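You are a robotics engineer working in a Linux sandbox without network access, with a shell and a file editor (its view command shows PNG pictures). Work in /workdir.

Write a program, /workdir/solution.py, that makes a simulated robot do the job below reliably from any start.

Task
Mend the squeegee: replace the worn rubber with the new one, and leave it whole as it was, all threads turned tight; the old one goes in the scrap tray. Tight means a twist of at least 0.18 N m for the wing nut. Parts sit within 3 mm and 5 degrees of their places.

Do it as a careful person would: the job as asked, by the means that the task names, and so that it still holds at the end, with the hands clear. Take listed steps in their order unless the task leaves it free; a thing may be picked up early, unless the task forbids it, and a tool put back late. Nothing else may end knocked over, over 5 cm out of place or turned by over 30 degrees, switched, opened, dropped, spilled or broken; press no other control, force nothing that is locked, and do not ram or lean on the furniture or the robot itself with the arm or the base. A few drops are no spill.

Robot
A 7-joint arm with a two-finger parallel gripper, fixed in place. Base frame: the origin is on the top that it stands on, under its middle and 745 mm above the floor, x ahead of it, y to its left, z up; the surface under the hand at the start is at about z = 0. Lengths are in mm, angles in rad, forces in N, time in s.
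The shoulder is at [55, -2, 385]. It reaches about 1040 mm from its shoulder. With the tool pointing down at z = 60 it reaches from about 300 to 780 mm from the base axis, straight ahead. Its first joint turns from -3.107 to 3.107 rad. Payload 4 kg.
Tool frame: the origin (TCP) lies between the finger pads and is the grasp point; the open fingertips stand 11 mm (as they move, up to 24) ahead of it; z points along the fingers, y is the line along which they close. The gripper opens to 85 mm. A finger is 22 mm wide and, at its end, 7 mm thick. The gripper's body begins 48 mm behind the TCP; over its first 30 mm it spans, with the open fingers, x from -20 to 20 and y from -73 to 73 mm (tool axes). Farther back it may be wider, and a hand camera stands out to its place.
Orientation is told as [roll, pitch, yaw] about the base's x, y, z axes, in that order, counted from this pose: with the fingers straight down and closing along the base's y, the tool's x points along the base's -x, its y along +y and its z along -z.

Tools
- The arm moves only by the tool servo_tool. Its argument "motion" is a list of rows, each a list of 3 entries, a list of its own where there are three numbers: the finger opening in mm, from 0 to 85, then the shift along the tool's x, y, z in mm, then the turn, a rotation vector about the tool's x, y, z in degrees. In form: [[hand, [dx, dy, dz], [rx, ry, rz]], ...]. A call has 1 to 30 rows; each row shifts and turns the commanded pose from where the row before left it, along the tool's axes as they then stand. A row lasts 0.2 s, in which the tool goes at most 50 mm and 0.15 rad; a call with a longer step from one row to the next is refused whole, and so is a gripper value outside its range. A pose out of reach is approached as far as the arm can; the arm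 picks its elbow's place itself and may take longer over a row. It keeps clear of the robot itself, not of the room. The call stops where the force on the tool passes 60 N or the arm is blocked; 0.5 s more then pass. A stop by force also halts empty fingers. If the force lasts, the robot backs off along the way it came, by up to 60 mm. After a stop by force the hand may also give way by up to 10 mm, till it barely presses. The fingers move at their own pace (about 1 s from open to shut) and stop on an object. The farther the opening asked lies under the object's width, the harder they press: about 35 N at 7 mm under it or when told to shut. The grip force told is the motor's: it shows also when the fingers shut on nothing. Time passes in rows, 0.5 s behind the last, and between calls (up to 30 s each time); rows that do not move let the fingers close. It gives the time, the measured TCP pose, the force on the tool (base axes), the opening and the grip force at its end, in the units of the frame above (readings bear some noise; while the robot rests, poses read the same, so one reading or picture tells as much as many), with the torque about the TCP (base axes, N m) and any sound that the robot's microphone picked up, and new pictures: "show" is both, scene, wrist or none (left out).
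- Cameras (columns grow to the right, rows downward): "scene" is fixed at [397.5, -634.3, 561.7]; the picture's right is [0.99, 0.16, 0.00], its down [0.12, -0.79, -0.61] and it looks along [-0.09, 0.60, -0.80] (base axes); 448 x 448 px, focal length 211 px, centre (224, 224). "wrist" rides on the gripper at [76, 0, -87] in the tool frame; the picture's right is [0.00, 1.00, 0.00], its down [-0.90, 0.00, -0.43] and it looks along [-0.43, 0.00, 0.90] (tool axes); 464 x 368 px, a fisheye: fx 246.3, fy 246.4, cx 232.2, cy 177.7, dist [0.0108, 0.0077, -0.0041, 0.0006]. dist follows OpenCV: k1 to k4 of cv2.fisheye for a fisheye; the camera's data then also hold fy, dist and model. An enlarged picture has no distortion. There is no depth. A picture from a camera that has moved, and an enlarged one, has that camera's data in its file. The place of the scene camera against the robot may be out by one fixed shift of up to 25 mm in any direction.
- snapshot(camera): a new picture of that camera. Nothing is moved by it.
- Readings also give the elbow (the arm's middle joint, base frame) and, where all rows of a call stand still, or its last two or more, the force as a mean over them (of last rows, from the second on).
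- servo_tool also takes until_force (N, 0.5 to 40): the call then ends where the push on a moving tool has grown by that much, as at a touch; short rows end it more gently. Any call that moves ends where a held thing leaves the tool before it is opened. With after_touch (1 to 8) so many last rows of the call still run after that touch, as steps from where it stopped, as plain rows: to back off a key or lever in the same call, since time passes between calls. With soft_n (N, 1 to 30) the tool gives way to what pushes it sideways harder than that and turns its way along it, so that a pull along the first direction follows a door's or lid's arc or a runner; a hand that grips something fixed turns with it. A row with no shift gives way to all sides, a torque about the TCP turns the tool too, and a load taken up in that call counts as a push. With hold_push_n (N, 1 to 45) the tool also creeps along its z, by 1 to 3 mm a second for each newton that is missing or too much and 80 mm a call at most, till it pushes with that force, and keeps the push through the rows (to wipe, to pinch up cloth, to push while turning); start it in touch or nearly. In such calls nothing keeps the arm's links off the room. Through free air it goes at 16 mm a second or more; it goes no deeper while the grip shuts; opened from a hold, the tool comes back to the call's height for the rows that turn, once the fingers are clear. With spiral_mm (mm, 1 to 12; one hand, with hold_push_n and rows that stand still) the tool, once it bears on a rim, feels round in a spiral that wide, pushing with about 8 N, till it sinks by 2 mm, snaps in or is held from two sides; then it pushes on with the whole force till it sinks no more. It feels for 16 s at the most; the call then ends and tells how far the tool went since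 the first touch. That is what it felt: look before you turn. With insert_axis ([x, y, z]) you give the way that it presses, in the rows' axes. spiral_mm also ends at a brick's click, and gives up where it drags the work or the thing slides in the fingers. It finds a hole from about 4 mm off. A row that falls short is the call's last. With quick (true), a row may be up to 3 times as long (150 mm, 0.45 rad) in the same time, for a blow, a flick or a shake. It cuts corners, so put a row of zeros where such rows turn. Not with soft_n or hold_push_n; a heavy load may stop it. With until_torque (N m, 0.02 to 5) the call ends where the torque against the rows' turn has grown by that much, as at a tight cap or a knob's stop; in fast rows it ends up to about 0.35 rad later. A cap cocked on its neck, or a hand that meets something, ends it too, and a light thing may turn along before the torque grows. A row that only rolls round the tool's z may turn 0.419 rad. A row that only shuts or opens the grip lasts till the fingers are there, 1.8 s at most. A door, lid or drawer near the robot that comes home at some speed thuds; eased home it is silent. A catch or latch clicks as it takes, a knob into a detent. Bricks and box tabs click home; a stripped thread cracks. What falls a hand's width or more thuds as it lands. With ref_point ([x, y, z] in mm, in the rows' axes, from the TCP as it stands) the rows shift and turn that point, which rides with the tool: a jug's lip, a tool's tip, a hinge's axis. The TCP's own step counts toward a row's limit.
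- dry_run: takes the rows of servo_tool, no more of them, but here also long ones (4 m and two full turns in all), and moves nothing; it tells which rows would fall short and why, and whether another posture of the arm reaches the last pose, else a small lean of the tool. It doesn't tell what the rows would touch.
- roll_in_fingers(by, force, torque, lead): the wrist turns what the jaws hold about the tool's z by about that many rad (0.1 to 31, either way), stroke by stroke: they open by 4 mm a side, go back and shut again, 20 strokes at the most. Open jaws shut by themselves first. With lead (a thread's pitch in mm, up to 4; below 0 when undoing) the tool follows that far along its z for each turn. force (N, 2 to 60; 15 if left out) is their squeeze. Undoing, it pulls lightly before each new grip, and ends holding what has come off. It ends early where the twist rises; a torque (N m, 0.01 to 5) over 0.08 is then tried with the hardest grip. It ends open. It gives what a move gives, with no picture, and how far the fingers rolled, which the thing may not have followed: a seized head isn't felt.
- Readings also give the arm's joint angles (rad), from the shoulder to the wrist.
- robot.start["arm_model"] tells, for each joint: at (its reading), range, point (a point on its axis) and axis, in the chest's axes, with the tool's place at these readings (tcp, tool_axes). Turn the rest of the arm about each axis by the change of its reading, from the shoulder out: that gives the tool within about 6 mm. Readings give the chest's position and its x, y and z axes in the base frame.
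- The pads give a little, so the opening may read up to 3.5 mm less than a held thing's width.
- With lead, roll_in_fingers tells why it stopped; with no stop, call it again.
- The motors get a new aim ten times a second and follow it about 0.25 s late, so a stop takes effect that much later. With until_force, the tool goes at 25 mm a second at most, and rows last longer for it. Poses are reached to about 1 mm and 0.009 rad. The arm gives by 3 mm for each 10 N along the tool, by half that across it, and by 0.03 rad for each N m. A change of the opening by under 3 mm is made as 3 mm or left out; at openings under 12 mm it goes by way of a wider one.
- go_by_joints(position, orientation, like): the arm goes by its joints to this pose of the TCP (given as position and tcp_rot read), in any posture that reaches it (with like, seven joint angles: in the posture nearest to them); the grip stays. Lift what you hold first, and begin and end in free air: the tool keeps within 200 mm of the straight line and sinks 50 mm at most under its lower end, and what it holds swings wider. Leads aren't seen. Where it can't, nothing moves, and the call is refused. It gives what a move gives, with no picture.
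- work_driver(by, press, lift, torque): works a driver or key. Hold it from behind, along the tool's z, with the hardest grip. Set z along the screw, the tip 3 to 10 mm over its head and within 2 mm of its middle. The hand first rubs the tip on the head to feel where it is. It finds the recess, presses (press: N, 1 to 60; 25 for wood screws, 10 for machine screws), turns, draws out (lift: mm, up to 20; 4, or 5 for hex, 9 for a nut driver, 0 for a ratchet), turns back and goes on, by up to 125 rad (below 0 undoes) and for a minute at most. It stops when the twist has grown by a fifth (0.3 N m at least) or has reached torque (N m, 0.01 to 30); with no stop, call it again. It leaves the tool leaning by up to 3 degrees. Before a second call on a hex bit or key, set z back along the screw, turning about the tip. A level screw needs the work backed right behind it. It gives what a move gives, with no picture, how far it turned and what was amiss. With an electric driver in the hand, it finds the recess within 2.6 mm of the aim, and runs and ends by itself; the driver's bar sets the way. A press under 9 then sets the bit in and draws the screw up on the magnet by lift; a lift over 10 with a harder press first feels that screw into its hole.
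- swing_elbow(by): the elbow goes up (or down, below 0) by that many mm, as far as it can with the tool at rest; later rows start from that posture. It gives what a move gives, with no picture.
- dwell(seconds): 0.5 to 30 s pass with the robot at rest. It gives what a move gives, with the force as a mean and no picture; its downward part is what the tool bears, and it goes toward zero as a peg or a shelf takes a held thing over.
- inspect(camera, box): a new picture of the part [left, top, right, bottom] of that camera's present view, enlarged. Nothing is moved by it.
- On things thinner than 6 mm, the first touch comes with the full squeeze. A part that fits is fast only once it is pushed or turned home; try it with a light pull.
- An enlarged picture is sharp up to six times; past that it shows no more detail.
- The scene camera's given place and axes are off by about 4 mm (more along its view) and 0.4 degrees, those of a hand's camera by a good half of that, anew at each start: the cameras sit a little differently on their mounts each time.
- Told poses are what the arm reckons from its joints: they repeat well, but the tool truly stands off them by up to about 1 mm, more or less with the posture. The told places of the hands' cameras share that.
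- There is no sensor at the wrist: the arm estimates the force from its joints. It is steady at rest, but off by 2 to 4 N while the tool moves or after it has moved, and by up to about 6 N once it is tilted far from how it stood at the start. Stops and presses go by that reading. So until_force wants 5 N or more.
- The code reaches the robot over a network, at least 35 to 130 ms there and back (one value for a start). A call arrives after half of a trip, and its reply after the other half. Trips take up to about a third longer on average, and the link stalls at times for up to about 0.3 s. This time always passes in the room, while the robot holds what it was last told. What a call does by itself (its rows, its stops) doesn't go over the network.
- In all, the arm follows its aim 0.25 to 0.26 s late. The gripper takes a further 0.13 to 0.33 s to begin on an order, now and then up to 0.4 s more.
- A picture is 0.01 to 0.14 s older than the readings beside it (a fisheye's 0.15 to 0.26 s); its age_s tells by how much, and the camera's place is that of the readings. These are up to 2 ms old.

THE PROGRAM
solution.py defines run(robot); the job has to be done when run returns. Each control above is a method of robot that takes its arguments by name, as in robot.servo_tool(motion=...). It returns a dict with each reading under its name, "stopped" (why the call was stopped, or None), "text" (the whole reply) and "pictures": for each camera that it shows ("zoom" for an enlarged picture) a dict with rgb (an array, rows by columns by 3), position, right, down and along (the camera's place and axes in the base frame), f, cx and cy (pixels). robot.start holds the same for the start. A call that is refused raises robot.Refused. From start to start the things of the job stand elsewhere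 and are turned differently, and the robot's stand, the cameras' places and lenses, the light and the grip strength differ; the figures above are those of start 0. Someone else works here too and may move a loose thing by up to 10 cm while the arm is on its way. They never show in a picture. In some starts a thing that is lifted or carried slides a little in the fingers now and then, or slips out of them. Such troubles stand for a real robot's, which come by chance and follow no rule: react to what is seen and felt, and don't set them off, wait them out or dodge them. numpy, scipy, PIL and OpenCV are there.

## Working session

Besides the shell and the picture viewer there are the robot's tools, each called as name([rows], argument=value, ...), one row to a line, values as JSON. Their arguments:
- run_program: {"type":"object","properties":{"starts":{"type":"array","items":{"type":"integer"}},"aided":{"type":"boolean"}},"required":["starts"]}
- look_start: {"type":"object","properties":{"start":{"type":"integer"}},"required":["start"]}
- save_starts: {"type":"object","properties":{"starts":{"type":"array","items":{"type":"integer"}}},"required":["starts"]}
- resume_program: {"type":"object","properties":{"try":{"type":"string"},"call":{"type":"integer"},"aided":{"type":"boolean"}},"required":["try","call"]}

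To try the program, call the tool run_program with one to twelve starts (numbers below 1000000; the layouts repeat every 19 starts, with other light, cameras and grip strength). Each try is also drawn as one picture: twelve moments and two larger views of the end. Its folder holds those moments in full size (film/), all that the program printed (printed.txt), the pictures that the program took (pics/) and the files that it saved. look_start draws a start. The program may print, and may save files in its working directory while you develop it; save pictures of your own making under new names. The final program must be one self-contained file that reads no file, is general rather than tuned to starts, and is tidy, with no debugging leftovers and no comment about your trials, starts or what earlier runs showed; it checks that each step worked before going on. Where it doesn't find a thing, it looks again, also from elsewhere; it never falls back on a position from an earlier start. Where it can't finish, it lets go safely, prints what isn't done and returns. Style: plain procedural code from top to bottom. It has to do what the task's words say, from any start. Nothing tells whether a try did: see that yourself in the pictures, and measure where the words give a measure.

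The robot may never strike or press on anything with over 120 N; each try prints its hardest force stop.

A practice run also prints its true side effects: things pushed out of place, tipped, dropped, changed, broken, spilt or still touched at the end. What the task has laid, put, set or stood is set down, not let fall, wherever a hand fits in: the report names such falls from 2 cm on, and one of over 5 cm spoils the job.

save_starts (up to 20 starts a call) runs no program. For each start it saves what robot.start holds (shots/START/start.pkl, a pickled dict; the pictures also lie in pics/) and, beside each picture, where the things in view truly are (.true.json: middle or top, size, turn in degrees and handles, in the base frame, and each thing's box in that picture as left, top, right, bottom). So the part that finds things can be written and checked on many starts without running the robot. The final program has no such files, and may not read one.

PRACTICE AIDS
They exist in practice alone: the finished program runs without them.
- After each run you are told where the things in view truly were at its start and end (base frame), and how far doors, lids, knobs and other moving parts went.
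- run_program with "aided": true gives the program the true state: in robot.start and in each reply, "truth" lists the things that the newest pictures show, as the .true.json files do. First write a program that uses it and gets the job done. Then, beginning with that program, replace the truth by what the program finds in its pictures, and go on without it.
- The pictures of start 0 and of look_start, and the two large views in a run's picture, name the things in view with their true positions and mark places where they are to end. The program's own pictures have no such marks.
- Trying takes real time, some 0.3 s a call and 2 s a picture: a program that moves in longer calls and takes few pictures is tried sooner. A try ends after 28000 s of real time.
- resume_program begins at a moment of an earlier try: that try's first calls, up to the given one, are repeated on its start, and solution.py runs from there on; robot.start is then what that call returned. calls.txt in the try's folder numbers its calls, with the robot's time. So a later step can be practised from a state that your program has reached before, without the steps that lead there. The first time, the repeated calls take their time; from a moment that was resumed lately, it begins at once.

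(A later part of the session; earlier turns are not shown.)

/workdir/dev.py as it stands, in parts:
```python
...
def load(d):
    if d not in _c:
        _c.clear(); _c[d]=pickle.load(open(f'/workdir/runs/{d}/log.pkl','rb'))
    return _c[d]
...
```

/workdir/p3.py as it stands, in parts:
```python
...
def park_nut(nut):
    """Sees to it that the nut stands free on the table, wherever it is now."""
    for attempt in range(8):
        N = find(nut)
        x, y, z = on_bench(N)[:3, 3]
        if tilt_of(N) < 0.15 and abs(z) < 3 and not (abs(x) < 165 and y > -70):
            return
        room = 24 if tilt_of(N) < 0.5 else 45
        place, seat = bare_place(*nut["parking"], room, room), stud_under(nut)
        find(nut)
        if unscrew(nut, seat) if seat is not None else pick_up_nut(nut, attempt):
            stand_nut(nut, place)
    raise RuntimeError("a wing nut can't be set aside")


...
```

```bash
cd /workdir && grep -v "stroke" runs/009_start10/notes.txt | sed -n 14,200p | cut -c1-200 | sed 's/ j \[.*//; s/a wing nut/nut/g' | head -150
```

```text
37 52       STOP  (out of reach, approached as far as the arm can: row 17 (row 17: joint 4 at its end (1 is at the shoulder); short by 34.0 mm and 0.0 rad)) p [161.6, 204.1, 149.1] F [0.3, -1.2, 0.2] 
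49 71  study the new rubber = (0.94 <-310.4 42.7 11.6 y163.4 t5.7>) err [-0.1, -1.2, -0.0] yaw 1 tilt 6
49 71 discover = the new rubber
49 71 > park_nut nut
55 77  study nut = (0.81 <-74.6 0.4 45.0 y-0.1 t0.0>) err [0.0, -0.8, 0.2] yaw -0 tilt 0
58 83  bare_place 43.75 = <45.0 -105.0 0.0 y0.0 t0.0>
64 90  study nut = (0.78 <-74.7 0.5 45.0 y-0.0 t0.0>) err [-0.1, -0.7, 0.2] yaw 0 tilt 0
68 96   take nut = True ([0.0, 0.0, 36.0] lean 0.0 roll -0.58 p [384.8, 214.4, 81.4] F [0.1, 0.2, -0.4] Tz 0.08 w 3.6
96 198   sight_stud nut = (0.79 <-76.0 1.1 67.5 y-56.7 t0.5> 0.8 <-74.8 0.2 45.0 y0.0 t0.0>) (in hand [-0.88, -0.36] err [-0.3, -0.1, 0.7] yaw 0 tilt 1)
96 198  unscrew nut = True
96 198  > stand_nut nut <45.0 -105.0 0.0 y0.0 t0.0>
100 202       STOP stopped in row 9: the force on the tool changed by as much as was asked; the commanded pos () p [504.9, 108.8, 36.6] F [0.7, -0.6, 0.0] Tz -0.11 w 3.6
100 205   lower <45.0 -105.0 36.0 y90.0 t180.0> = 0.6 p [504.9, 108.8, 36.6] F [0.7, -0.6, 0.0] Tz -0.11 w 3.6
102 207  stand_nut = None
108 212  study nut = (0.79 <44.6 -104.7 -0.0 y-90.2 t0.0>) err [-0.5, -0.7, 0.2] yaw -0 tilt 0
108 212 park_nut = None
108 212 > park_nut nut
114 219  study nut = (0.82 <-0.1 0.4 45.0 y0.1 t0.0>) err [-0.4, -0.6, 0.2] yaw 0 tilt 0
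117 224  bare_place 100.0 = <99.0 -105.0 0.0 y0.0 t0.0>
123 231  study nut = (0.79 <0.1 0.3 45.0 y180.0 t0.0>) err [-0.3, -0.7, 0.2] yaw 0 tilt 0
127 238   take nut = True ([0.0, 0.0, 36.0] lean 0.0 roll -0.48 p [460.1, 214.1, 81.2] F [0.4, 1.0, -0.7] Tz -0.12 w 3.6
155 341   sight_stud nut = (0.76 <-0.2 -0.2 67.7 y-62.0 t0.4> 0.86 <0.1 -0.5 45.0 y0.0 t0.0>) (in hand [0.6, -0.57] err [-0.5, -0.2, 0.9] yaw 0 tilt 1)
155 341  unscrew nut = True
155 341  > stand_nut nut <99.0 -105.0 0.0 y0.0 t0.0>
159 345       STOP stopped in row 10: the force on the tool changed by as much as was asked; the commanded po () p [558.8, 109.0, 36.7] F [0.3, -1.1, 0.3] Tz 0.22 w 3.6
159 348   lower <99.0 -105.0 36.0 y90.0 t180.0> = 0.7 p [558.8, 109.0, 36.7] F [0.3, -1.1, 0.3] Tz 0.22 w 3.6
161 350  stand_nut = None
167 355  study nut = (0.79 <98.7 -106.2 -0.0 y89.8 t0.0>) err [-0.5, -1.1, 0.2] yaw -0 tilt 0
167 355 park_nut = None
167 355 > park_nut nut
173 362  study nut = (0.8 <74.9 -0.1 45.0 y-179.9 t0.0>) err [-0.4, -1.0, 0.2] yaw 0 tilt 0
176 368  bare_place 156.25 = <156.0 -105.0 0.0 y0.0 t0.0>
182 374  study nut = (0.82 <75.0 -0.2 45.0 y0.1 t0.0>) err [-0.3, -1.1, 0.2] yaw 0 tilt 0
186 381   take nut = True ([0.0, 0.0, 36.0] lean 0.0 roll -0.41 p [535.8, 214.0, 81.5] F [0.3, 1.0, -1.7] Tz -0.1 w 3.6
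202 445  unscrew nut = False
214 458  study nut = (0.83 <75.6 0.2 48.1 y37.7 t0.8>) err [-0.7, -0.6, 0.3] yaw -0 tilt 0
217 463  bare_place 156.25 = <156.0 -105.0 0.0 y0.0 t0.0>
223 468  study nut = (0.82 <76.1 0.3 48.7 y37.7 t0.7>) err [-0.2, -0.6, 1.0] yaw -0 tilt 0
227 475   take nut = True ([0.0, 0.0, 36.0] lean 0.0 roll 0.23 p [535.5, 215.1, 84.5] F [0.3, -1.6, -1.4] Tz 0.07 w 3.6
241 524   sight_stud nut = (0.73 <73.0 1.6 62.7 y-65.6 t0.7> 0.35 <78.4 -3.3 45.0 y0.0 t0.0>) (in hand [0.1, -0.52] err [-1.3, -0.4, 0.9] yaw -0 tilt 3)
242 524      STOP stopped in row 3: the force on the tool changed by as much as was asked; the commanded pos () p [534.5, 215.8, 94.7] F [-1.3, -1.2, -7.8] Tz -0.09 w 3.6
249 546   sight_stud nut = (0.76 <74.9 1.0 68.0 y-65.6 t0.2> 0.86 <75.7 -0.1 45.0 y0.0 t0.0>) (in hand [-0.59, -0.41] err [-0.4, -0.9, 0.2] yaw -0 tilt 0)
249 546  unscrew nut = True
249 546  > stand_nut nut <156.0 -105.0 0.0 y0.0 t0.0>
253 550       STOP stopped in row 9: the force on the tool changed by as much as was asked; the commanded pos () p [616.5, 109.1, 36.5] F [-0.5, 0.0, -1.2] Tz 0.1 w 3.6
253 553   lower <156.0 -105.0 36.0 y90.0 t180.0> = 0.5 p [616.5, 109.1, 36.5] F [-0.5, 0.0, -1.2] Tz 0.1 w 3.6
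255 555  stand_nut = None
261 560  study nut = (0.79 <156.7 -105.2 -0.0 y90.1 t0.0>) err [-0.5, -1.0, 0.2] yaw 0 tilt 0
261 560 park_nut = None
264 565 bare_place -90 = <-93.0 -171.0 0.0 y0.0 t0.0>
267 568 bare_place 95 = <96.0 -174.0 0.0 y0.0 t0.0>
267 568 > transfer the clamp bar (<96.0 -174.0 0.0 y0.0 t0.0>) 0
273 574  study the clamp bar = (0.77 <-0.7 0.7 33.0 y-179.7 t0.0>) err [-1.1, -1.4, 0.0] yaw 0 tilt 0
277 581  take the clamp bar = True ([0.0, 0.0, 26.0] lean 0.0 roll -0.49 p [458.7, 214.8, 59.2] F [-1.2, -0.9, -0.9] Tz 0.09 w 23.9
281 586   check_hold the clamp bar = True (0.9 [1.19, -0.08, 1.76, 0.07, 0.22, 0.06] err [0.4, -1.8, 1.8] yaw -0 tilt 0)
284 588       STOP stopped in row 29: the force on the tool changed by as much as was asked; the commanded po () p [554.8, 41.1, 26.1] F [0.9, -0.2, -1.9] Tz 0.1 w 23.9
284 594   lower <94.7 -173.2 24.7 y-0.1 t179.4> = 1.37 p [554.8, 41.1, 26.1] F [0.9, -0.2, -1.9] Tz 0.1 w 23.9
284 594  set_down the clamp bar = True
286 596 transfer = True
292 601 study the clamp bar = (0.92 <95.2 -173.7 0.0 y179.9 t0.0>) err [-0.8, -0.5, 0.0] yaw -0 tilt 0
298 608 study the scrap tray = (0.81 <320.3 2.4 0.0 y180.0 t0.0>) err [-0.1, 1.9, -0.5] yaw 0 tilt 0
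298 608 > transfer the worn rubber (<320.3 -8.6 4.0 y180.0 t0.0> <320.3 13.4 4.0 y-0.0 t0.0>) 0
304 614  study the worn rubber = (0.71 <-1.1 0.0 24.0 y0.2 t0.0>) err [-1.4, -1.0, -0.5] yaw 0 tilt 0
308 622  take the worn rubber = True ([-3.35, -11.0, 24.52] lean 0.16 roll -0.52 p [454.9, 203.4, 49.6] F [-1.3, -2.5, 2.2] Tz 0.2 w 48.0
312 628   check_hold the worn rubber = True (0.94 [0.69, 0.37, 0.15, 0.25, -0.21, 0.08] err [-0.4, -1.2, 0.3] yaw -0 tilt 0)
315 636   lower <316.0 3.0 29.3 y-0.1 t170.9> = 0.09 p [776.5, 217.8, 29.4] F [0.2, 0.2, 2.6] Tz 0.06 w 48.0
315 636  set_down the worn rubber = True
317 640 transfer = True
323 645 study the scrap tray = (0.81 <320.5 2.7 -0.0 y0.0 t0.0>) err [0.1, 1.3, -0.5] yaw 0 tilt 0
329 651 study the worn rubber = (0.94 <321.0 13.9 4.0 y-0.2 t0.0>) err [-0.4, -1.6, -0.5] yaw -0 tilt 0
332 657 bare_place -90 = <-153.0 -171.0 0.0 y0.0 t0.0>
338 668 measure_squeegee model = None (0.76 [459.73, 213.88] 0.34)
338 668 > transfer the new rubber (<0.0 0.0 24.0 y-0.0 t0.0>) 0
344 677  study the new rubber = (0.91 <-310.1 43.8 12.3 y163.2 t5.9>) err [0.1, -1.4, 0.5] yaw 1 tilt 6
345 677       STOP  (out of reach, approached as far as the arm can: row 27 (row 27: the arm would meet the robot's body; short by 4.0 mm and 0.0 rad)) p [146.9, 269.7, 73.4] F [0.4, 0.1, -1.1] Tz -0.
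346 684      STOP  (out of reach, approached as far as the arm can: row 1 (row 1: the arm would meet the robot's body; short by 23.0 mm and 0.0 rad)) p [147.0, 269.7, 73.9] F [0.6, 0.3, -0.7] Tz -0.06
349 691  take the new rubber = False ([0.0, -11.0, 23.04] lean 0.0 roll 1.47 p [144.8, 270.2, 118.5] F [0.0, 0.1, -2.5] Tz 0.1 w 61.2
349 691 transfer = False
355 701 study the new rubber = (0.94 <-310.2 43.9 11.9 y163.2 t5.8>) err [-0.0, -1.3, 0.1] yaw 1 tilt 6
361 712 measure_squeegee model = None (0.75 [459.6, 213.81] 0.43)
361 712 > transfer the new rubber (<0.0 0.0 24.0 y-0.0 t0.0>) 1
367 721  study the new rubber = (0.93 <-310.1 44.3 11.9 y163.1 t5.7>) err [-0.1, -1.4, 0.2] yaw 1 tilt 6
368 721       STOP  (out of reach, approached as far as the arm can: row 27 (row 27: the arm would meet the robot's body; short by 4.0 mm and 0.0 rad)) p [147.0, 269.1, 73.6] F [1.3, 0.3, -0.5] Tz 0.0
370 729      STOP  (out of reach, approached as far as the arm can: row 1 (row 1: the arm would meet the robot's body; short by 24.0 mm and 0.0 rad)) p [147.0, 268.5, 74.3] F [0.6, 0.3, -0.9] Tz -0.05
373 736  take the new rubber = False ([0.0, -11.0, 23.04] lean 0.0 roll 1.48 p [144.8, 269.2, 119.3] F [-0.3, -0.4, -2.5] Tz -0.02 w 61.2
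373 736 transfer = False
379 746 study the new rubber = (0.91 <-309.9 44.3 11.8 y163.1 t5.8>) err [0.1, -1.4, 0.1] yaw 1 tilt 6
385 757 measure_squeegee model = None (0.75 [459.57, 213.72] 0.4)
385 757 > transfer the new rubber (<-0.0 0.0 24.0 y0.0 t0.0>) 2
391 767  study the new rubber = (0.91 <-310.0 44.3 12.2 y163.1 t5.9>) err [0.0, -1.4, 0.5] yaw 1 tilt 6
393 774      STOP  (out of reach, approached as far as the arm can: row 1 (row 1: the arm would meet the robot's body; short by 23.0 mm and 0.017 rad)) p [118.7, 277.2, 70.8] F [0.0, -1.9, -1.6] Tz 0.
396 781  take the new rubber = False ([30.0, -11.0, 23.04] lean 0.0 roll 1.39 p [116.2, 277.8, 115.7] F [0.6, -1.4, -2.4] Tz -0.07 w 61.2
396 781 transfer = False
402 790 study the new rubber = (0.95 <-310.1 44.4 11.6 y163.1 t5.7>) err [-0.1, -1.3, -0.1] yaw 1 tilt 6
408 802 measure_squeegee model = None (0.72 [459.57, 213.74] 0.39)
408 802 > transfer the new rubber (<0.0 0.0 24.0 y-0.0 t0.0>) 3
414 811  study the new rubber = (0.95 <-309.8 44.3 12.1 y163.2 t5.9>) err [0.2, -1.3, 0.5] yaw 1 tilt 6
418 823  take the new rubber = True ([-30.0, -11.0, 23.04] lean 0.0 roll 1.61 p [179.2, 259.2, 38.6] F [-0.7, -0.6, 1.1] Tz -0.01 w 48.0
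424 836   check_hold the new rubber = True (0.9 [-0.61, -0.23, -2.0, 1.08, 0.15, -0.07] err [-0.3, -1.2, -0.6] yaw -0 tilt 1)
427 844   lower <-30.1 -10.2 48.9 y0.3 t179.0> = 0.28 p [429.5, 203.6, 49.2] F [-1.8, -0.8, 6.7] Tz 0.01 w 48.0
427 844  slide_on_studs the new rubber = True
429 847 transfer = True
435 851 study the new rubber = (0.66 <-0.4 0.1 24.0 y0.1 t0.0>) err [-0.7, -1.1, -0.5] yaw 0 tilt 0
438 857 bare_place -90 = <-156.0 -171.0 0.0 y-0.0 t0.0>
444 868 measure_squeegee model = None (0.71 [459.87, 214.07] 0.52)
444 868 > transfer the clamp bar (<0.0 0.0 33.0 y0.0 t0.0>) 0
450 877  study the clamp bar = (0.92 <93.8 -174.4 -0.0 y-0.6 t0.0>) err [-0.8, -0.5, 0.0] yaw -0 tilt 0
454 884  take the clamp bar = True ([0.0, 0.0, 26.0] lean 0.0 roll -0.09 p [555.0, 40.9, 26.3] F [-0.7, 0.4, -1.5] Tz 0.09 w 23.9
460 892   check_hold the clamp bar = True (0.95 [0.3, -0.22, 0.07, 0.08, 0.04, 0.07] err [-0.1, -1.5, 0.9] yaw -0 tilt 0)
463 899   lower <-0.6 0.8 58.5 y-0.2 t179.8> = 0.98 p [459.6, 214.7, 59.5] F [-2.1, 0.0, 5.8] Tz 0.06 w 23.9
463 899  slide_on_studs the clamp bar = True
465 902 transfer = True
471 907 study the clamp bar = (0.75 <-0.1 0.1 33.0 y179.8 t0.0>) err [-1.3, -0.8, 0.0] yaw 0 tilt 0
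471 907 > fit_nut nut -75.0
471 907  > park_nut nut
477 914   study nut = (0.78 <43.6 -105.1 0.0 y89.5 t0.0>) err [-0.6, -0.6, 0.2] yaw 0 tilt 0
477 914  park_nut = None
481 921   take nut = True ([0.0, 0.0, 36.0] lean 0.0 roll 1.32 p [504.1, 109.1, 35.9] F [0.4, -1.0, 0.2] Tz 0.12 w 3.6
485 927   sight_stud nut = (0.7 <-65.0 -15.1 59.8 y-57.1 t0.4> 0.77 <-75.0 0.2 45.0 y0.0 t0.0>) (in hand [-0.01, 0.08] err [0.0, -0.7, 0.0] yaw -1 tilt 0)
489 929       STOP stopped in row 7: the force on the tool changed by as much as was asked; the commanded pos () p [384.7, 213.9, 86.3] F [0.2, -1.7, -0.2] Tz -0.02 w 3.6
489 931   lower <-75.1 -0.1 87.2 y122.9 t179.6> = -0.9 p [384.7, 213.9, 86.3] F [0.2, -1.7, -0.2] Tz -0.02 w 3.6
489 931  set_on_stud nut = [384.78, 213.33, 87.3]
496 960       STOP stopped in row 3: the torque grew by the amount asked; the commanded pose is now the measu () p [383.3, 208.1, 85.5] F [0.1, -0.9, -0.8] Tz -0.16 w 3.6
508 987  screw_down [384.78, 213.33, 86.83] = False p [388.9, 204.2, 84.9] F [1.0, 0.6, 0.6] Tz -0.01 w 0.0
522 1005  study nut = (0.83 <-74.2 1.0 49.2 y26.1 t0.5>) err [-0.3, -0.6, 0.4] yaw -0 tilt 0
522 1005  > park_nut nut
528 1010   study nut = (0.85 <-74.7 0.8 48.9 y-153.8 t1.0>) err [-0.7, -0.7, 0.1] yaw -0 tilt 0
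531 1016   bare_place 43.75 = <45.0 -105.0 0.0 y0.0 t0.0>
537 1022   study nut = (0.83 <-74.8 0.8 48.6 y-153.7 t0.8>) err [-0.8, -0.8, -0.2] yaw -0 tilt 0
541 1028    take nut = True ([0.0, 0.0, 36.0] lean 0.0 roll -0.12 p [384.9, 214.2, 84.1] F [-0.5, -0.9, -1.2] Tz 0.06 w 3.6
555 1072    sight_stud nut = (0.8 <-75.9 1.2 66.8 y-57.0 t0.2> 0.72 <-75.0 0.7 45.0 y0.0 t0.0>) (in hand [-0.58, -0.41] err [-0.1, -0.4, 0.0] yaw -0 tilt 1)
555 1072   unscrew nut = True
555 1072   > stand_nut nut <45.0 -105.0 0.0 y0.0 t0.0>
559 1076        STOP stopped in row 10: the force on the tool changed by as much as was asked; the commanded po () p [505.9, 109.1, 36.1] F [0.6, -1.4, 0.1] Tz 0.1 w 3.6
559 1079    lower <45.0 -105.0 36.0 y90.0 t180.0> = 0.1 p [505.9, 109.1, 36.1] F [0.6, -1.4, 0.1] Tz 0.1 w 3.6
561 1081   stand_nut = None
567 1085   study nut = (0.81 <44.9 -104.9 -0.0 y90.3 t0.0>) err [-0.3, -0.4, 0.2] yaw -0 tilt 0
567 1085  park_nut = None
571 1092   take nut = True ([0.0, 0.0, 36.0] lean 0.0 roll 1.34 p [505.8, 109.5, 36.5] F [-0.4, -0.9, 0.0] Tz 0.07 w 3.6
575 1097   sight_stud nut = (0.76 <-65.9 -14.9 60.3 y-57.3 t0.3> 0.68 <-75.3 0.7 45.0 y0.0 t0.0>) (in hand [-0.34, -0.42] err [0.1, -0.4, -0.5] yaw 0 tilt 0)
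579 1100       STOP stopped in row 7: the force on the tool changed by as much as was asked; the commanded pos () p [384.8, 213.5, 87.1] F [-0.7, -0.1, 0.3] Tz 0.17 w 3.6
579 1102   lower <-74.7 0.5 87.8 y122.7 t179.7> = -0.7 p [384.8, 213.5, 87.1] F [-0.7, -0.1, 0.3] Tz 0.17 w 3.6
579 1102  set_on_stud nut = [385.16, 213.92, 87.3]
586 1126       STOP stopped in row 5: the torque grew by the amount asked; the commanded pose is now the measu () p [384.2, 213.3, 85.9] F [-1.2, -0.4, 0.2] Tz -0.09 w 3.6
599 1166  screw_down [385.16, 213.92, 83.83] = False p [394.1, 208.5, 89.1] F [4.2, 1.2, 8.5] Tz -0.02 w 0.0
613 1184  study nut = (0.81 <-75.1 0.9 47.2 y-159.4 t1.1>) err [-0.0, -0.6, -0.6] yaw 0 tilt 0
613 1184  > park_nut nut
619 1190   study nut = (0.82 <-75.0 0.9 47.3 y20.6 t1.2>) err [0.0, -0.7, -0.5] yaw 0 tilt 0
622 1195   bare_place 43.75 = <45.0 -105.0 0.0 y0.0 t0.0>
628 1201   study nut = (0.82 <-74.7 0.9 47.7 y-159.3 t1.0>) err [0.3, -0.7, -0.0] yaw 0 tilt 0
```

```bash
cd /workdir && grep -n "def " aided.py; sed -n '/def unscrew/,/^def [a-t]/p' aided.py | head -70; grep -h "STOP stopped" runs/009_start*/notes.txt | cut -c1-60 | sed 's/^[0-9 ]*//; s/row [0-9]*/row/' | sort | uniq -c; python3 - <<'EOF'
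import pickle
L=pickle.load(open('/workdir/runs/009_start8/log.pkl','rb'))
print(L[123][2]['stopped'])
EOF
```

```text
2:def truth(r, name):
5:def look(robot, tag, box=None):
11:def spin(robot, angle, dz, **kw):
16:def stroke(robot, back, angle, **kw):
30:def run(robot):
      1 STOP stopped in row: the arm was blocked; t
      6 STOP stopped in row: the force on the too
      9 STOP stopped in row: the force on the tool
     15 STOP stopped in row: the force on the tool 
      8 STOP stopped in row: the force on the tool c
      4 STOP stopped in row: the force on the tool ch
      1 STOP stopped in row: the force on the tool p
      2 STOP stopped in row: the held thing left 
      2 STOP stopped in row: the held thing left t
      1 STOP stopped in row: the held thing left th
      4 STOP stopped in row: the held thing left the
      2 STOP stopped in row: the held thing left the 
      1 STOP stopped in row: the torque grew by t
      4 STOP stopped in row: the torque grew by th
      5 STOP stopped in row: the torque grew by the
      1 STOP stopped in row: the torque grew by the 
stopped in row 4: the force on the tool changed by as much as was asked; the commanded pose now lies on the row's line, as far along as the tool got
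```

```bash
cd /workdir && cat aided.py | sed -n 1,110p; cat motion.py | sed -n 1,80p
```

```text
def truth(r, name):
    return [x for x in r['truth'] if x['name'] == name]

def look(robot, tag, box=None):
    r = robot.snapshot(camera='wrist')
    if box: robot.inspect(camera='wrist', box=box)
    note('look', tag, [(x['name'], x.get('centre'), x['yaw'], x.get('tilt')) for x in r['truth'] if x['name'] in ('new rubber', 'worn rubber', 'clamp bar', 'wing nut', 'scrap tray')])
    return r

def spin(robot, angle, dz, **kw):
    n = max(1, math.ceil(abs(angle) / kw.pop('pace', 0.4)))
    A = arm['aim']
    return [raised(A, dz * k / n) @ turn(0, 0, -angle * k / n) for k in range(1, n + 1)]

def stroke(robot, back, angle, **kw):
    A = arm['aim']
    poses = [A, raised(A, 10)]
    n = math.ceil(abs(back) / 0.4)
    poses += [raised(A, 10) @ turn(0, 0, -back * k / n) for k in range(1, n + 1)]
    B = A @ turn(0, 0, -back)
    poses += [poses[-1], B, B]
    hands = [16] * (len(poses) - 1) + [0]
    if angle:
        n = math.ceil(abs(angle) / 0.4)
        poses += [raised(B, angle / 2 / math.pi * k / n) @ turn(0, 0, -angle * k / n) for k in range(1, n + 1)]
        hands += [0] * n
    return send(robot, poses, hands, **kw)

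def run(robot):
    begin(robot)
    note('readable', _os.path.exists('/workdir/motion.py'), _os.getcwd())
    s = robot.start
    bar, = truth(s, 'clamp bar')
    psi = math.radians(bar['yaw'])
    F = pose([bar['centre'][0], bar['centre'][1], 0], rot(psi * UP))
    at = lambda x, y, z: apply(F, [x, y, z])
    travel(robot, easy_yaw(at(0, 0, 320), psi + math.pi / 2), 85)
    look(robot, 'overview')
    for k in range(4):
        roll0 = present_roll()
        T = easy_yaw(at(0, 0, 130), psi + math.pi / 2) if k == 0 else T @ turn(0, 0, math.pi / 2 * d)
        if k == 0: d = 1 if roll0 > 0 else -1
        if abs(wrist_roll(T)) > 2.9: continue
        travel(robot, T)
        look(robot, 'calib', [82, 30, 382, 330])
    parks = []
    for i, x in enumerate((-75, 0, 75)):
        T = easy_yaw(at(x, 0, 81), psi)
        travel(robot, raised(T, 25), 20)
        look(robot, 'nut', [172, 170, 292, 290])
        move(robot, T); grip(robot, 0); state('nut grip')
        first = math.pi / 2 - present_roll()
        poses = spin(robot, first, first / 2 / math.pi)
        send(robot, poses, [0] * len(poses)); state('first')
        done = first
        if i == 2:
            T0 = arm['aim']
            move(robot, raised(T0, 4), step=2); state('hard pull'); look(robot, 'pull')
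            move(robot, T0)
        while True:
            stroke(robot, -math.pi, math.pi); done += math.pi
            if done > 4.6 * 2 * math.pi:
                T0 = arm['aim']
                move(robot, raised(T0, 2.5)); state('pull %.2f' % (done / 2 / math.pi))
                if done > 6.2 * 2 * math.pi: break
                move(robot, T0); state('back')
        move(robot, raised(arm['aim'], 14), step=10); state('lifted')
        look(robot, 'nut held', [172, 200, 292, 320])
        P = easy_yaw(at(50 * i, -90, 36), psi)
        travel(robot, raised(P, 8), step=25); state('carried')
        move(robot, raised(P, -4), step=2, until_force=6); state('set down')
        grip(robot, 20)
        move(robot, raised(P, 40)); look(robot, 'nut parked', [172, 150, 292, 270])
        move(robot, raised(P, 70))
        parks.append(P)
    T = easy_yaw(at(0, 0, 35 + 24), psi)
    travel(robot, raised(T, 70), 85); look(robot, 'bar hover', [82, 10, 382, 310])
    move(robot, raised(T, 25), 36); move(robot, T, step=15); state('bar down'); grip(robot, 0); state('bar grip')
    move(robot, raised(T, 45), step=10); state('bar lifted'); look(robot, 'bar held', [82, 10, 382, 310])
    B = easy_yaw(at(70, -160, 26), psi)
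    travel(robot, raised(B, 8), step=25); state('carried')
    move(robot, raised(B, -4), step=2, until_force=6); state('set down'); grip(robot, 36)
    move(robot, raised(B, 70)); look(robot, 'bar parked', [82, 10, 382, 310])
    T = easy_yaw(at(0, -11, 25.5 + 21.2), psi)
    travel(robot, raised(T, 80), 85); r = look(robot, 'old hover', [82, 10, 382, 310])
    D = raised(shift(*(at(305, 0, 0) - at(0, -11, 0))) @ T, -20)
    lean = 0
    sx = 1 if T[:3, 0] @ wrist_centre(D) < 0 else -1
    while np.linalg.norm(wrist_centre(D @ turn(0, -sx * lean, 0))) > 715: lean += 0.02
    L = shift(0, 0, 21.2 - 11 * math.sin(lean)) @ turn(0, -sx * lean, 0) @ shift(0, 0, -21.2)
    T, D = T @ L, D @ L
    note('lean', float(lean))
    move(robot, raised(T, 35), 60); move(robot, T, step=15); state('old down'); grip(robot, 0); state('old grip')
    move(robot, raised(T, 40), step=10); state('old lifted'); look(robot, 'old held', [82, 10, 382, 310])
    travel(robot, raised(D, 30), step=25); state('carried'); look(robot, 'old over tray', [82, 10, 382, 310])
    move(robot, raised(D, 8), step=15)
    move(robot, raised(D, -4), step=2, until_force=6); state('set down'); grip(robot, 62)
    move(robot, raised(D, 70)); look(robot, 'old in tray', [82, 10, 382, 310])
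    travel(robot, easy_yaw(at(0, 0, 130), psi + math.pi / 2), 85); look(robot, 'studs', [82, 30, 382, 330])
    travel(robot, easy_yaw(at(0, 0, 110), psi), 85); r = look(robot, 'studs', [82, 30, 382, 330])
    r = robot.snapshot(camera='scene')
    new, = truth(r, 'new rubber')
    for k in range(2):
        N = pose(new['centre'], rot(math.radians(new['yaw']) * UP))
        goal = F @ shift(0, -11, 28.5)
        best = None
        for side in (0, 1):
            for lean in np.arange(-0.5, 0.51, 0.02):
                G = shift(0, 0, -3 + 11 * abs(math.sin(lean))) @ turn(0, lean, 0) @ shift(0, 0, 21.2) @ upright(STILL, side * math.pi)
import math

import cv2
import numpy as np
from scipy.optimize import least_squares
from scipy.spatial.transform import Rotation

UP = np.array([0.0, 0.0, 1.0])
FINGERS_DOWN = np.diag([-1.0, 1.0, -1.0])
STILL = [0.0, 0.0, 0.0]
arm = {}

def wrap(a):
    return (a + math.pi) % (2 * math.pi) - math.pi

def rot(v):
    return Rotation.from_rotvec(v).as_matrix()

def rotvec(R):
    return Rotation.from_matrix(R).as_rotvec()

def pose(p, R):
    T = np.eye(4)
    T[:3, :3], T[:3, 3] = R, p
    return T

def shift(x, y, z):
    return pose([x, y, z], np.eye(3))

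def turn(x, y, z):
    return pose(STILL, rot([x, y, z]))

def apply(T, points):
    return np.asarray(points, float) @ T[:3, :3].T + T[:3, 3]

def upright(p, yaw):
    return pose(p, rot(yaw * UP) @ FINGERS_DOWN)

def raised(T, dz):
    return shift(0, 0, dz) @ T

def tool_pose(reply):
    return pose(reply["position"], Rotation.from_euler("xyz", reply["tcp_rot"]).as_matrix() @ FINGERS_DOWN)

def tip_length(opening):
    return float(np.interp(opening, [0, 14, 24, 35, 50, 60, 72, 85], [24.0, 24.2, 24.0, 23.0, 20.9, 18.9, 15.5, 10.8]))

def lean_and_yaw(T):
    axis = np.cross(-UP, T[:3, 2])
    lean = axis / max(np.linalg.norm(axis), 1e-9) * math.acos(np.clip(-T[2, 2], -1, 1))
    flat = rot(-lean) @ T[:3, :3] @ FINGERS_DOWN
    return lean, math.atan2(flat[1, 0], flat[0, 0])

def wrist_centre(T):
    return T[:3, 3] - arm["hand_length"] * T[:3, 2] - arm["shoulder"]

def bearing(T):
    w = wrist_centre(T)
    return math.atan2(w[1], w[0])

def wrist_roll(T):
    return wrap(lean_and_yaw(T)[1] - bearing(T) - math.pi)

def begin(robot):
    s = robot.start
    m = s["arm_model"]
    arm["shoulder"] = np.array([m["point"][0][0], m["point"][0][1], m["point"][1][2]]) + s["chest position"]
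    arm["hand_length"] = float(np.linalg.norm(np.subtract(m["point"][5], m["tcp"])))
    arm["aim"], arm["hand"], arm["reply"] = tool_pose(s), min(s["grip_width"], 85.0), s

def present_roll():
    joint = arm["reply"]["joint angles"][6]
    return joint + wrap(wrist_roll(arm["aim"]) - joint)

def send(robot, poses, hands, **options):
    """Runs rows through the given poses."""
    for i in range(0, len(poses), 30):
        rows, last = [], arm["aim"]
        for T, hand in zip(poses[i:i + 30], hands[i:i + 30]):
            step = np.linalg.inv(last) @ T
```

```bash
cd /workdir && grep -l "dry_run" runs/*/calls.txt | head; python3 - <<'EOF'
import pickle,glob
for f in sorted(glob.glob('/workdir/runs/00[2-7]*/log.pkl')):
    try: L=pickle.load(open(f,'rb'))
    except Exception as e: continue
    c=[(kw,r) for n,kw,r in L if n=='dry_run']
    if c:
        print(f,len(c))
        for kw,r in c[:2]+c[-2:]: print(kw,{k:v for k,v in r.items() if k not in('pictures','truth')})
        break
EOF
grep -h "robot's body" runs/00[89]*/notes.txt | sed 's/.*short by/short by/' | cut -c1-150 | head -30
sed -n '/^579 1102 *set_on_stud/,/^599/p' runs/009_start10/notes.txt | cut -c1-200 | sed 's/ j \[.*//'; grep -H -B1 "held thing left" runs/009*/notes.txt | cut -c1-220 | sed 's/ j \[.*//; s/runs.009_start//; s/.notes.txt//'
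```

```text
short by 4.0 mm and 0.0 rad)) p [146.9, 269.7, 73.4] F [0.4, 0.1, -1.1] Tz -0.04 w 61.2 j [1.0, 0.8, -0.5, 2.4, 1.5, 0.4, 0.0]
short by 23.0 mm and 0.0 rad)) p [147.0, 269.7, 73.9] F [0.6, 0.3, -0.7] Tz -0.06 w 61.2 j [1.0, 0.8, -0.5, 2.4, 1.5, 0.4, 0.0]
short by 4.0 mm and 0.0 rad)) p [147.0, 269.1, 73.6] F [1.3, 0.3, -0.5] Tz 0.03 w 61.2 j [1.0, 0.8, -0.5, 2.4, 1.5, 0.5, 0.0]
short by 24.0 mm and 0.0 rad)) p [147.0, 268.5, 74.3] F [0.6, 0.3, -0.9] Tz -0.05 w 61.2 j [1.0, 0.8, -0.5, 2.4, 1.5, 0.5, 0.0]
short by 23.0 mm and 0.017 rad)) p [118.7, 277.2, 70.8] F [0.0, -1.9, -1.6] Tz 0.03 w 61.2 j [1.0, 0.9, -0.6, 2.4, 1.5, 0.5, -0.1]
short by 7.0 mm and 0.0 rad)) p [83.3, 220.3, 112.0] F [-0.3, -2.0, -1.3] Tz -0.05 w 85.3 j [1.3, 0.6, -0.2, 2.4, 0.3, 0.2, -0.2]
short by 7.0 mm and 0.0 rad)) p [83.5, 220.2, 112.2] F [-0.2, -2.1, -1.2] Tz -0.06 w 85.3 j [1.3, 0.6, -0.2, 2.4, 0.3, 0.2, -0.2]
short by 9.0 mm and 0.0 rad)) p [131.9, 220.3, 112.2] F [-1.4, -2.6, -0.7] Tz -0.15 w 85.3 j [1.1, 0.6, -0.2, 2.4, 0.4, 0.3, -0.0]
short by 9.0 mm and 0.0 rad)) p [131.9, 220.2, 112.1] F [-1.3, -2.8, -0.7] Tz -0.16 w 85.3 j [1.1, 0.6, -0.2, 2.4, 0.4, 0.3, -0.0]
short by 4.0 mm and 0.0 rad)) p [173.0, 229.1, 104.7] F [-0.9, -1.6, 0.5] Tz -0.19 w 85.3 j [1.0, 0.6, -0.2, 2.4, 0.5, 0.2, 0.1]
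short by 3.0 mm and 0.0 rad)) p [172.9, 229.0, 105.0] F [-1.1, -1.5, 0.6] Tz -0.19 w 85.3 j [1.0, 0.6, -0.2, 2.4, 0.5, 0.2, 0.1]
short by 24.0 mm and 0.0 rad)) p [172.9, 229.0, 105.0] F [-0.9, -1.6, 0.6] Tz -0.18 w 85.3 j [1.0, 0.6, -0.2, 2.4, 0.5, 0.2, 0.1]
short by 24.0 mm and 0.0 rad)) p [172.9, 229.0, 105.0] F [-0.9, -1.6, 0.5] Tz -0.18 w 85.3 j [1.0, 0.6, -0.2, 2.4, 0.5, 0.2, 0.1]
short by 29.0 mm and 0.035 rad)) p [172.9, 229.0, 105.0] F [-1.0, -1.4, 0.6] Tz -0.18 w 85.3 j [1.0, 0.6, -0.2, 2.4, 0.5, 0.2, 0.1]
short by 29.0 mm and 0.035 rad)) p [172.9, 229.0, 105.0] F [-0.9, -1.7, 0.4] Tz -0.17 w 85.3 j [1.0, 0.6, -0.2, 2.4, 0.5, 0.2, 0.1]
short by 20.0 mm and 0.052 rad)) p [172.9, 229.0, 105.0] F [-1.0, -1.7, 0.6] Tz -0.18 w 85.3 j [1.0, 0.6, -0.2, 2.4, 0.5, 0.2, 0.1]
short by 20.0 mm and 0.052 rad)) p [172.9, 229.0, 105.0] F [-1.1, -1.6, 0.6] Tz -0.18 w 85.3 j [1.0, 0.6, -0.2, 2.4, 0.5, 0.2, 0.1]
short by 11.0 mm and 0.0 rad)) p [167.5, 229.1, 112.1] F [-1.8, -2.0, -0.1] Tz 0.01 w 85.3 j [0.4, 1.1, -1.3, 2.4, 1.3, 1.1, -0.9]
short by 11.0 mm and 0.0 rad)) p [167.4, 229.3, 112.5] F [-1.9, -2.0, -0.2] Tz 0.0 w 85.3 j [0.4, 1.1, -1.3, 2.4, 1.3, 1.1, -0.9]
short by 12.0 mm and 0.0 rad)) p [155.9, 227.7, 112.3] F [0.5, -1.3, -1.4] Tz -0.17 w 85.3 j [0.4, 1.1, -1.3, 2.4, 1.3, 1.1, -1.0]
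short by 36.0 mm and 0.0 rad)) p [154.0, 228.0, 112.0] F [-0.3, -0.9, -1.6] Tz -0.25 w 85.3 j [0.4, 1.1, -1.3, 2.4, 1.3, 1.1, -1.0]
short by 22.0 mm and 0.0 rad)) p [177.4, 212.6, 102.1] F [-0.1, -2.2, -1.5] Tz -0.02 w 85.3 j [0.3, 1.1, -1.2, 2.4, 1.3, 1.1, -0.9]
short by 23.0 mm and 0.0 rad)) p [177.4, 212.6, 102.1] F [0.0, -2.3, -1.5] Tz -0.02 w 85.3 j [0.3, 1.1, -1.2, 2.4, 1.3, 1.1, -0.9]
short by 8.0 mm and 0.0 rad)) p [171.4, 228.9, 103.1] F [0.8, -0.8, -1.8] Tz -0.08 w 85.3 j [0.4, 1.1, -1.2, 2.4, 1.4, 1.1, -0.9]
short by 31.0 mm and 0.0 rad)) p [171.4, 229.0, 103.0] F [1.0, -1.1, -2.0] Tz -0.07 w 85.3 j [0.4, 1.1, -1.2, 2.4, 1.4, 1.1, -0.9]
short by 12.0 mm and 0.07 rad)) p [171.4, 229.0, 103.0] F [0.9, -1.3, -1.8] Tz -0.07 w 85.3 j [0.4, 1.1, -1.2, 2.4, 1.4, 1.1, -0.9]
short by 31.0 mm and 0.07 rad)) p [171.2, 227.4, 101.3] F [0.0, -1.0, -1.1] Tz -0.15 w 85.3 j [0.4, 1.1, -1.2, 2.4, 1.4, 1.0, -0.9]
short by 22.0 mm and 0.035 rad)) p [171.2, 227.5, 101.3] F [0.0, -1.3, -1.0] Tz -0.15 w 85.3 j [0.4, 1.1, -1.2, 2.4, 1.4, 1.1, -0.9]
short by 26.0 mm and 0.035 rad)) p [171.2, 227.5, 101.3] F [-0.1, -1.2, -0.9] Tz -0.15 w 85.3 j [0.4, 1.1, -1.2, 2.4, 1.4, 1.1, -0.9]
short by 12.0 mm and 0.0 rad)) p [179.6, 213.6, 75.1] F [-0.7, -1.5, -1.6] Tz -0.06 w 85.3 j [0.3, 1.2, -1.1, 2.4, 1.4, 1.0, -1.0]
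579 1102  set_on_stud a wing nut = [385.16, 213.92, 87.3]
580 1104   stroke [385.16, 213.92, 86.8] = None p [385.0, 214.3, 86.9] F [-0.2, -1.0, 0.1] Tz -0.15 w 3.6
582 1112   stroke [385.16, 213.92, 86.3] = None p [384.5, 214.4, 86.1] F [-1.6, 2.7, -0.9] Tz -0.01 w 3.6
584 1120   stroke [385.16, 213.92, 85.8] = None p [385.0, 214.8, 85.9] F [-2.1, 3.0, -0.7] Tz 0.09 w 3.6
586 1126       STOP stopped in row 5: the torque grew by the amount asked; the commanded pose is now the measu () p [384.2, 213.3, 85.9] F [-1.2, -0.4, 0.2] Tz -0.09 w 3.6
586 1129   stroke [385.16, 213.92, 85.51] = stopped in row 5: the torque grew by the amount asked; the commanded pose is now the measured one p [384.2, 213.3, 85.9] F [-1.2, -0.4, 0.2] Tz -0.09 w 3.6 
592 1135   stroke [385.16, 213.92, 85.33] = None p [384.8, 215.4, 85.7] F [0.3, 2.7, -0.5] Tz 0.05 w 3.6
594 1142   stroke [385.16, 213.92, 84.83] = None p [384.4, 214.8, 84.5] F [-1.5, 5.0, -0.5] Tz 0.25 w 3.6
596 1151   stroke [385.16, 213.92, 84.33] = None p [383.4, 215.6, 84.5] F [-4.0, 7.8, -1.9] Tz 0.15 w 3.6
598 1160   stroke [385.16, 213.92, 83.83] = None p [382.1, 218.0, 84.7] F [-8.4, 12.8, 0.7] Tz 0.08 w 3.6
599 1166   stroke [385.16, 213.92, 83.83] = no grip p [394.1, 208.5, 89.1] F [4.2, 1.2, 8.5] Tz -0.02 w 0.0
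1-118 234  > stand_nut a wing nut <45.0 -105.0 0.0 y-0.0 t0.0>
1:119 234       STOP stopped in row 5: the held thing left the tool; the commanded pose is now the measured one () p [458.1, 151.8, 103.7] F [0.0, -2.9, 1.0] Tz -0.07 w 0.0
--
10-839 1659    stroke [384.19, 214.1, 85.72] = None p [386.4, 211.1, 87.1] F [13.8, -14.2, 0.3] Tz -0.09 w 3.6
10:840 1659        STOP stopped in row 12: the held thing left the tool; the commanded pose is now the measured on () p [374.4, 222.8, 84.3] F [-1.0, -1.2, 0.3] Tz 0.02 w 0.0
10:840 1666    stroke [384.19, 214.1, 85.72] = stopped in row 12: the held thing left the tool; the commanded pose is now the measured one p [374.4, 222.8, 84.3] F [-1.0, -1.2, 0.3] Tz 0.02 w 0.0 
--
2-493 915      STOP stopped in row 8: the force on the tool changed by as much as was asked; the commanded pos () p [193.6, 243.1, 35.9] F [-2.1, -0.1, 0.7] Tz -0.05 w 61.1
2:495 918      STOP stopped in row 1: the held thing left the tool; the commanded pose is now the measured one () p [191.8, 244.0, 41.4] F [-0.1, -0.6, -1.0] Tz -0.11 w 0.0
--
2-631 1182  travel <-95.2 -121.0 83.3 y-180.0 t170.8> = False p [267.2, 92.6, 227.8] F [0.0, -0.7, -1.4] Tz 0.02 w 48.1
2:633 1183       STOP stopped in row 30: the held thing left the tool; the commanded pose is now the measured on (heard: thud) p [275.4, 2.6, 428.6] F [-0.5, 0.0, 0.2] Tz -0.17 w 21.6
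--
2-801 1525   stroke [360.29, 215.34, 84.3] = None p [362.4, 211.9, 84.2] F [5.2, -16.7, 0.6] Tz -0.05 w 3.6
2:803 1531       STOP stopped in row 8: the held thing left the tool; the commanded pose is now the measured one () p [359.7, 227.1, 89.9] F [-0.1, -1.9, 1.1] Tz -0.04 w 0.0
2:803 1535   stroke [360.29, 215.34, 83.83] = stopped in row 8: the held thing left the tool; the commanded pose is now the measured one p [359.7, 227.1, 89.9] F [-0.1, -1.9, 1.1] Tz -0.04 w 0.0 j
--
2-1010 1949   > stand_nut a wing nut <99.0 -105.0 0.0 y-0.0 t0.0>
2:1011 1949        STOP stopped in row 3: the held thing left the tool; the commanded pose is now the measured one () p [406.6, 172.3, 104.0] F [-1.2, -0.6, -1.6] Tz -0.19 w 0.0
--
4-78 149   stroke [384.98, 216.77, 84.35] = None p [387.0, 214.3, 84.1] F [12.9, -23.0, 5.3] Tz -0.14 w 3.5
4:80 155       STOP stopped in row 6: the held thing left the tool; the commanded pose is now the measured one () p [375.8, 231.9, 83.3] F [-0.4, -0.5, 2.3] Tz 0.1 w 0.0
4:80 157   stroke [384.98, 216.77, 84.7] = stopped in row 6: the held thing left the tool; the commanded pose is now the measured one p [375.8, 231.9, 83.3] F [-0.4, -0.5, 2.3] Tz 0.1 w 0.0
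--
4-360 704   stroke [535.87, 217.74, 82.82] = None p [537.5, 212.6, 81.8] F [3.5, -18.9, 1.0] Tz 0.15 w 3.5
4:362 710       STOP stopped in row 5: the held thing left the tool; the commanded pose is now the measured one () p [531.5, 234.3, 83.1] F [-0.5, -0.1, 0.5] Tz 0.05 w 0.0
4:362 712   stroke [535.87, 217.74, 83.11] = stopped in row 5: the held thing left the tool; the commanded pose is now the measured one p [531.5, 234.3, 83.1] F [-0.5, -0.1, 0.5] Tz 0.05 w 0.0
--
4-444 890   sight_stud a wing nut = (0.38 <71.6 4.4 67.1 y-65.3 t0.5> 0.39 <75.2 -1.5 45.0 y0.0 t0.0>) (in hand [0.7, 0.08] err [3.0, -5.5, 4.3] yaw -0 tilt 12)
4:447 898       STOP stopped in row 5: the held thing left the tool; the commanded pose is now the measured one () p [535.0, 215.5, 87.3] F [-1.2, -0.9, 0.3] Tz 0.1 w 0.0
4:447 900   stroke [534.61, 216.6, 87.76] = stopped in row 5: the held thing left the tool; the commanded pose is now the measured one p [535.0, 215.5, 87.3] F [-1.2, -0.9, 0.3] Tz 0.1 w 0.0
--
4-774 1471   > stand_nut a wing nut <45.0 -105.0 -0.0 y-0.0 t0.0>
4:775 1471        STOP stopped in row 5: the held thing left the tool; the commanded pose is now the measured one () p [452.9, 157.4, 103.0] F [-0.7, 0.2, 1.5] Tz 0.01 w 0.0
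--
4-906 1644   take a wing nut = True ([0.0, 0.0, 36.0] lean 0.0 roll 1.47 p [500.6, 45.8, 36.9] F [-2.7, 0.6, 0.1] Tz -0.03 w 3.5
4:907 1644      STOP stopped in row 7: the held thing left the tool; the commanded pose is now the measured one () p [500.9, 46.4, 85.2] F [-1.9, -0.9, 0.4] Tz 0.09 w 0.0
```

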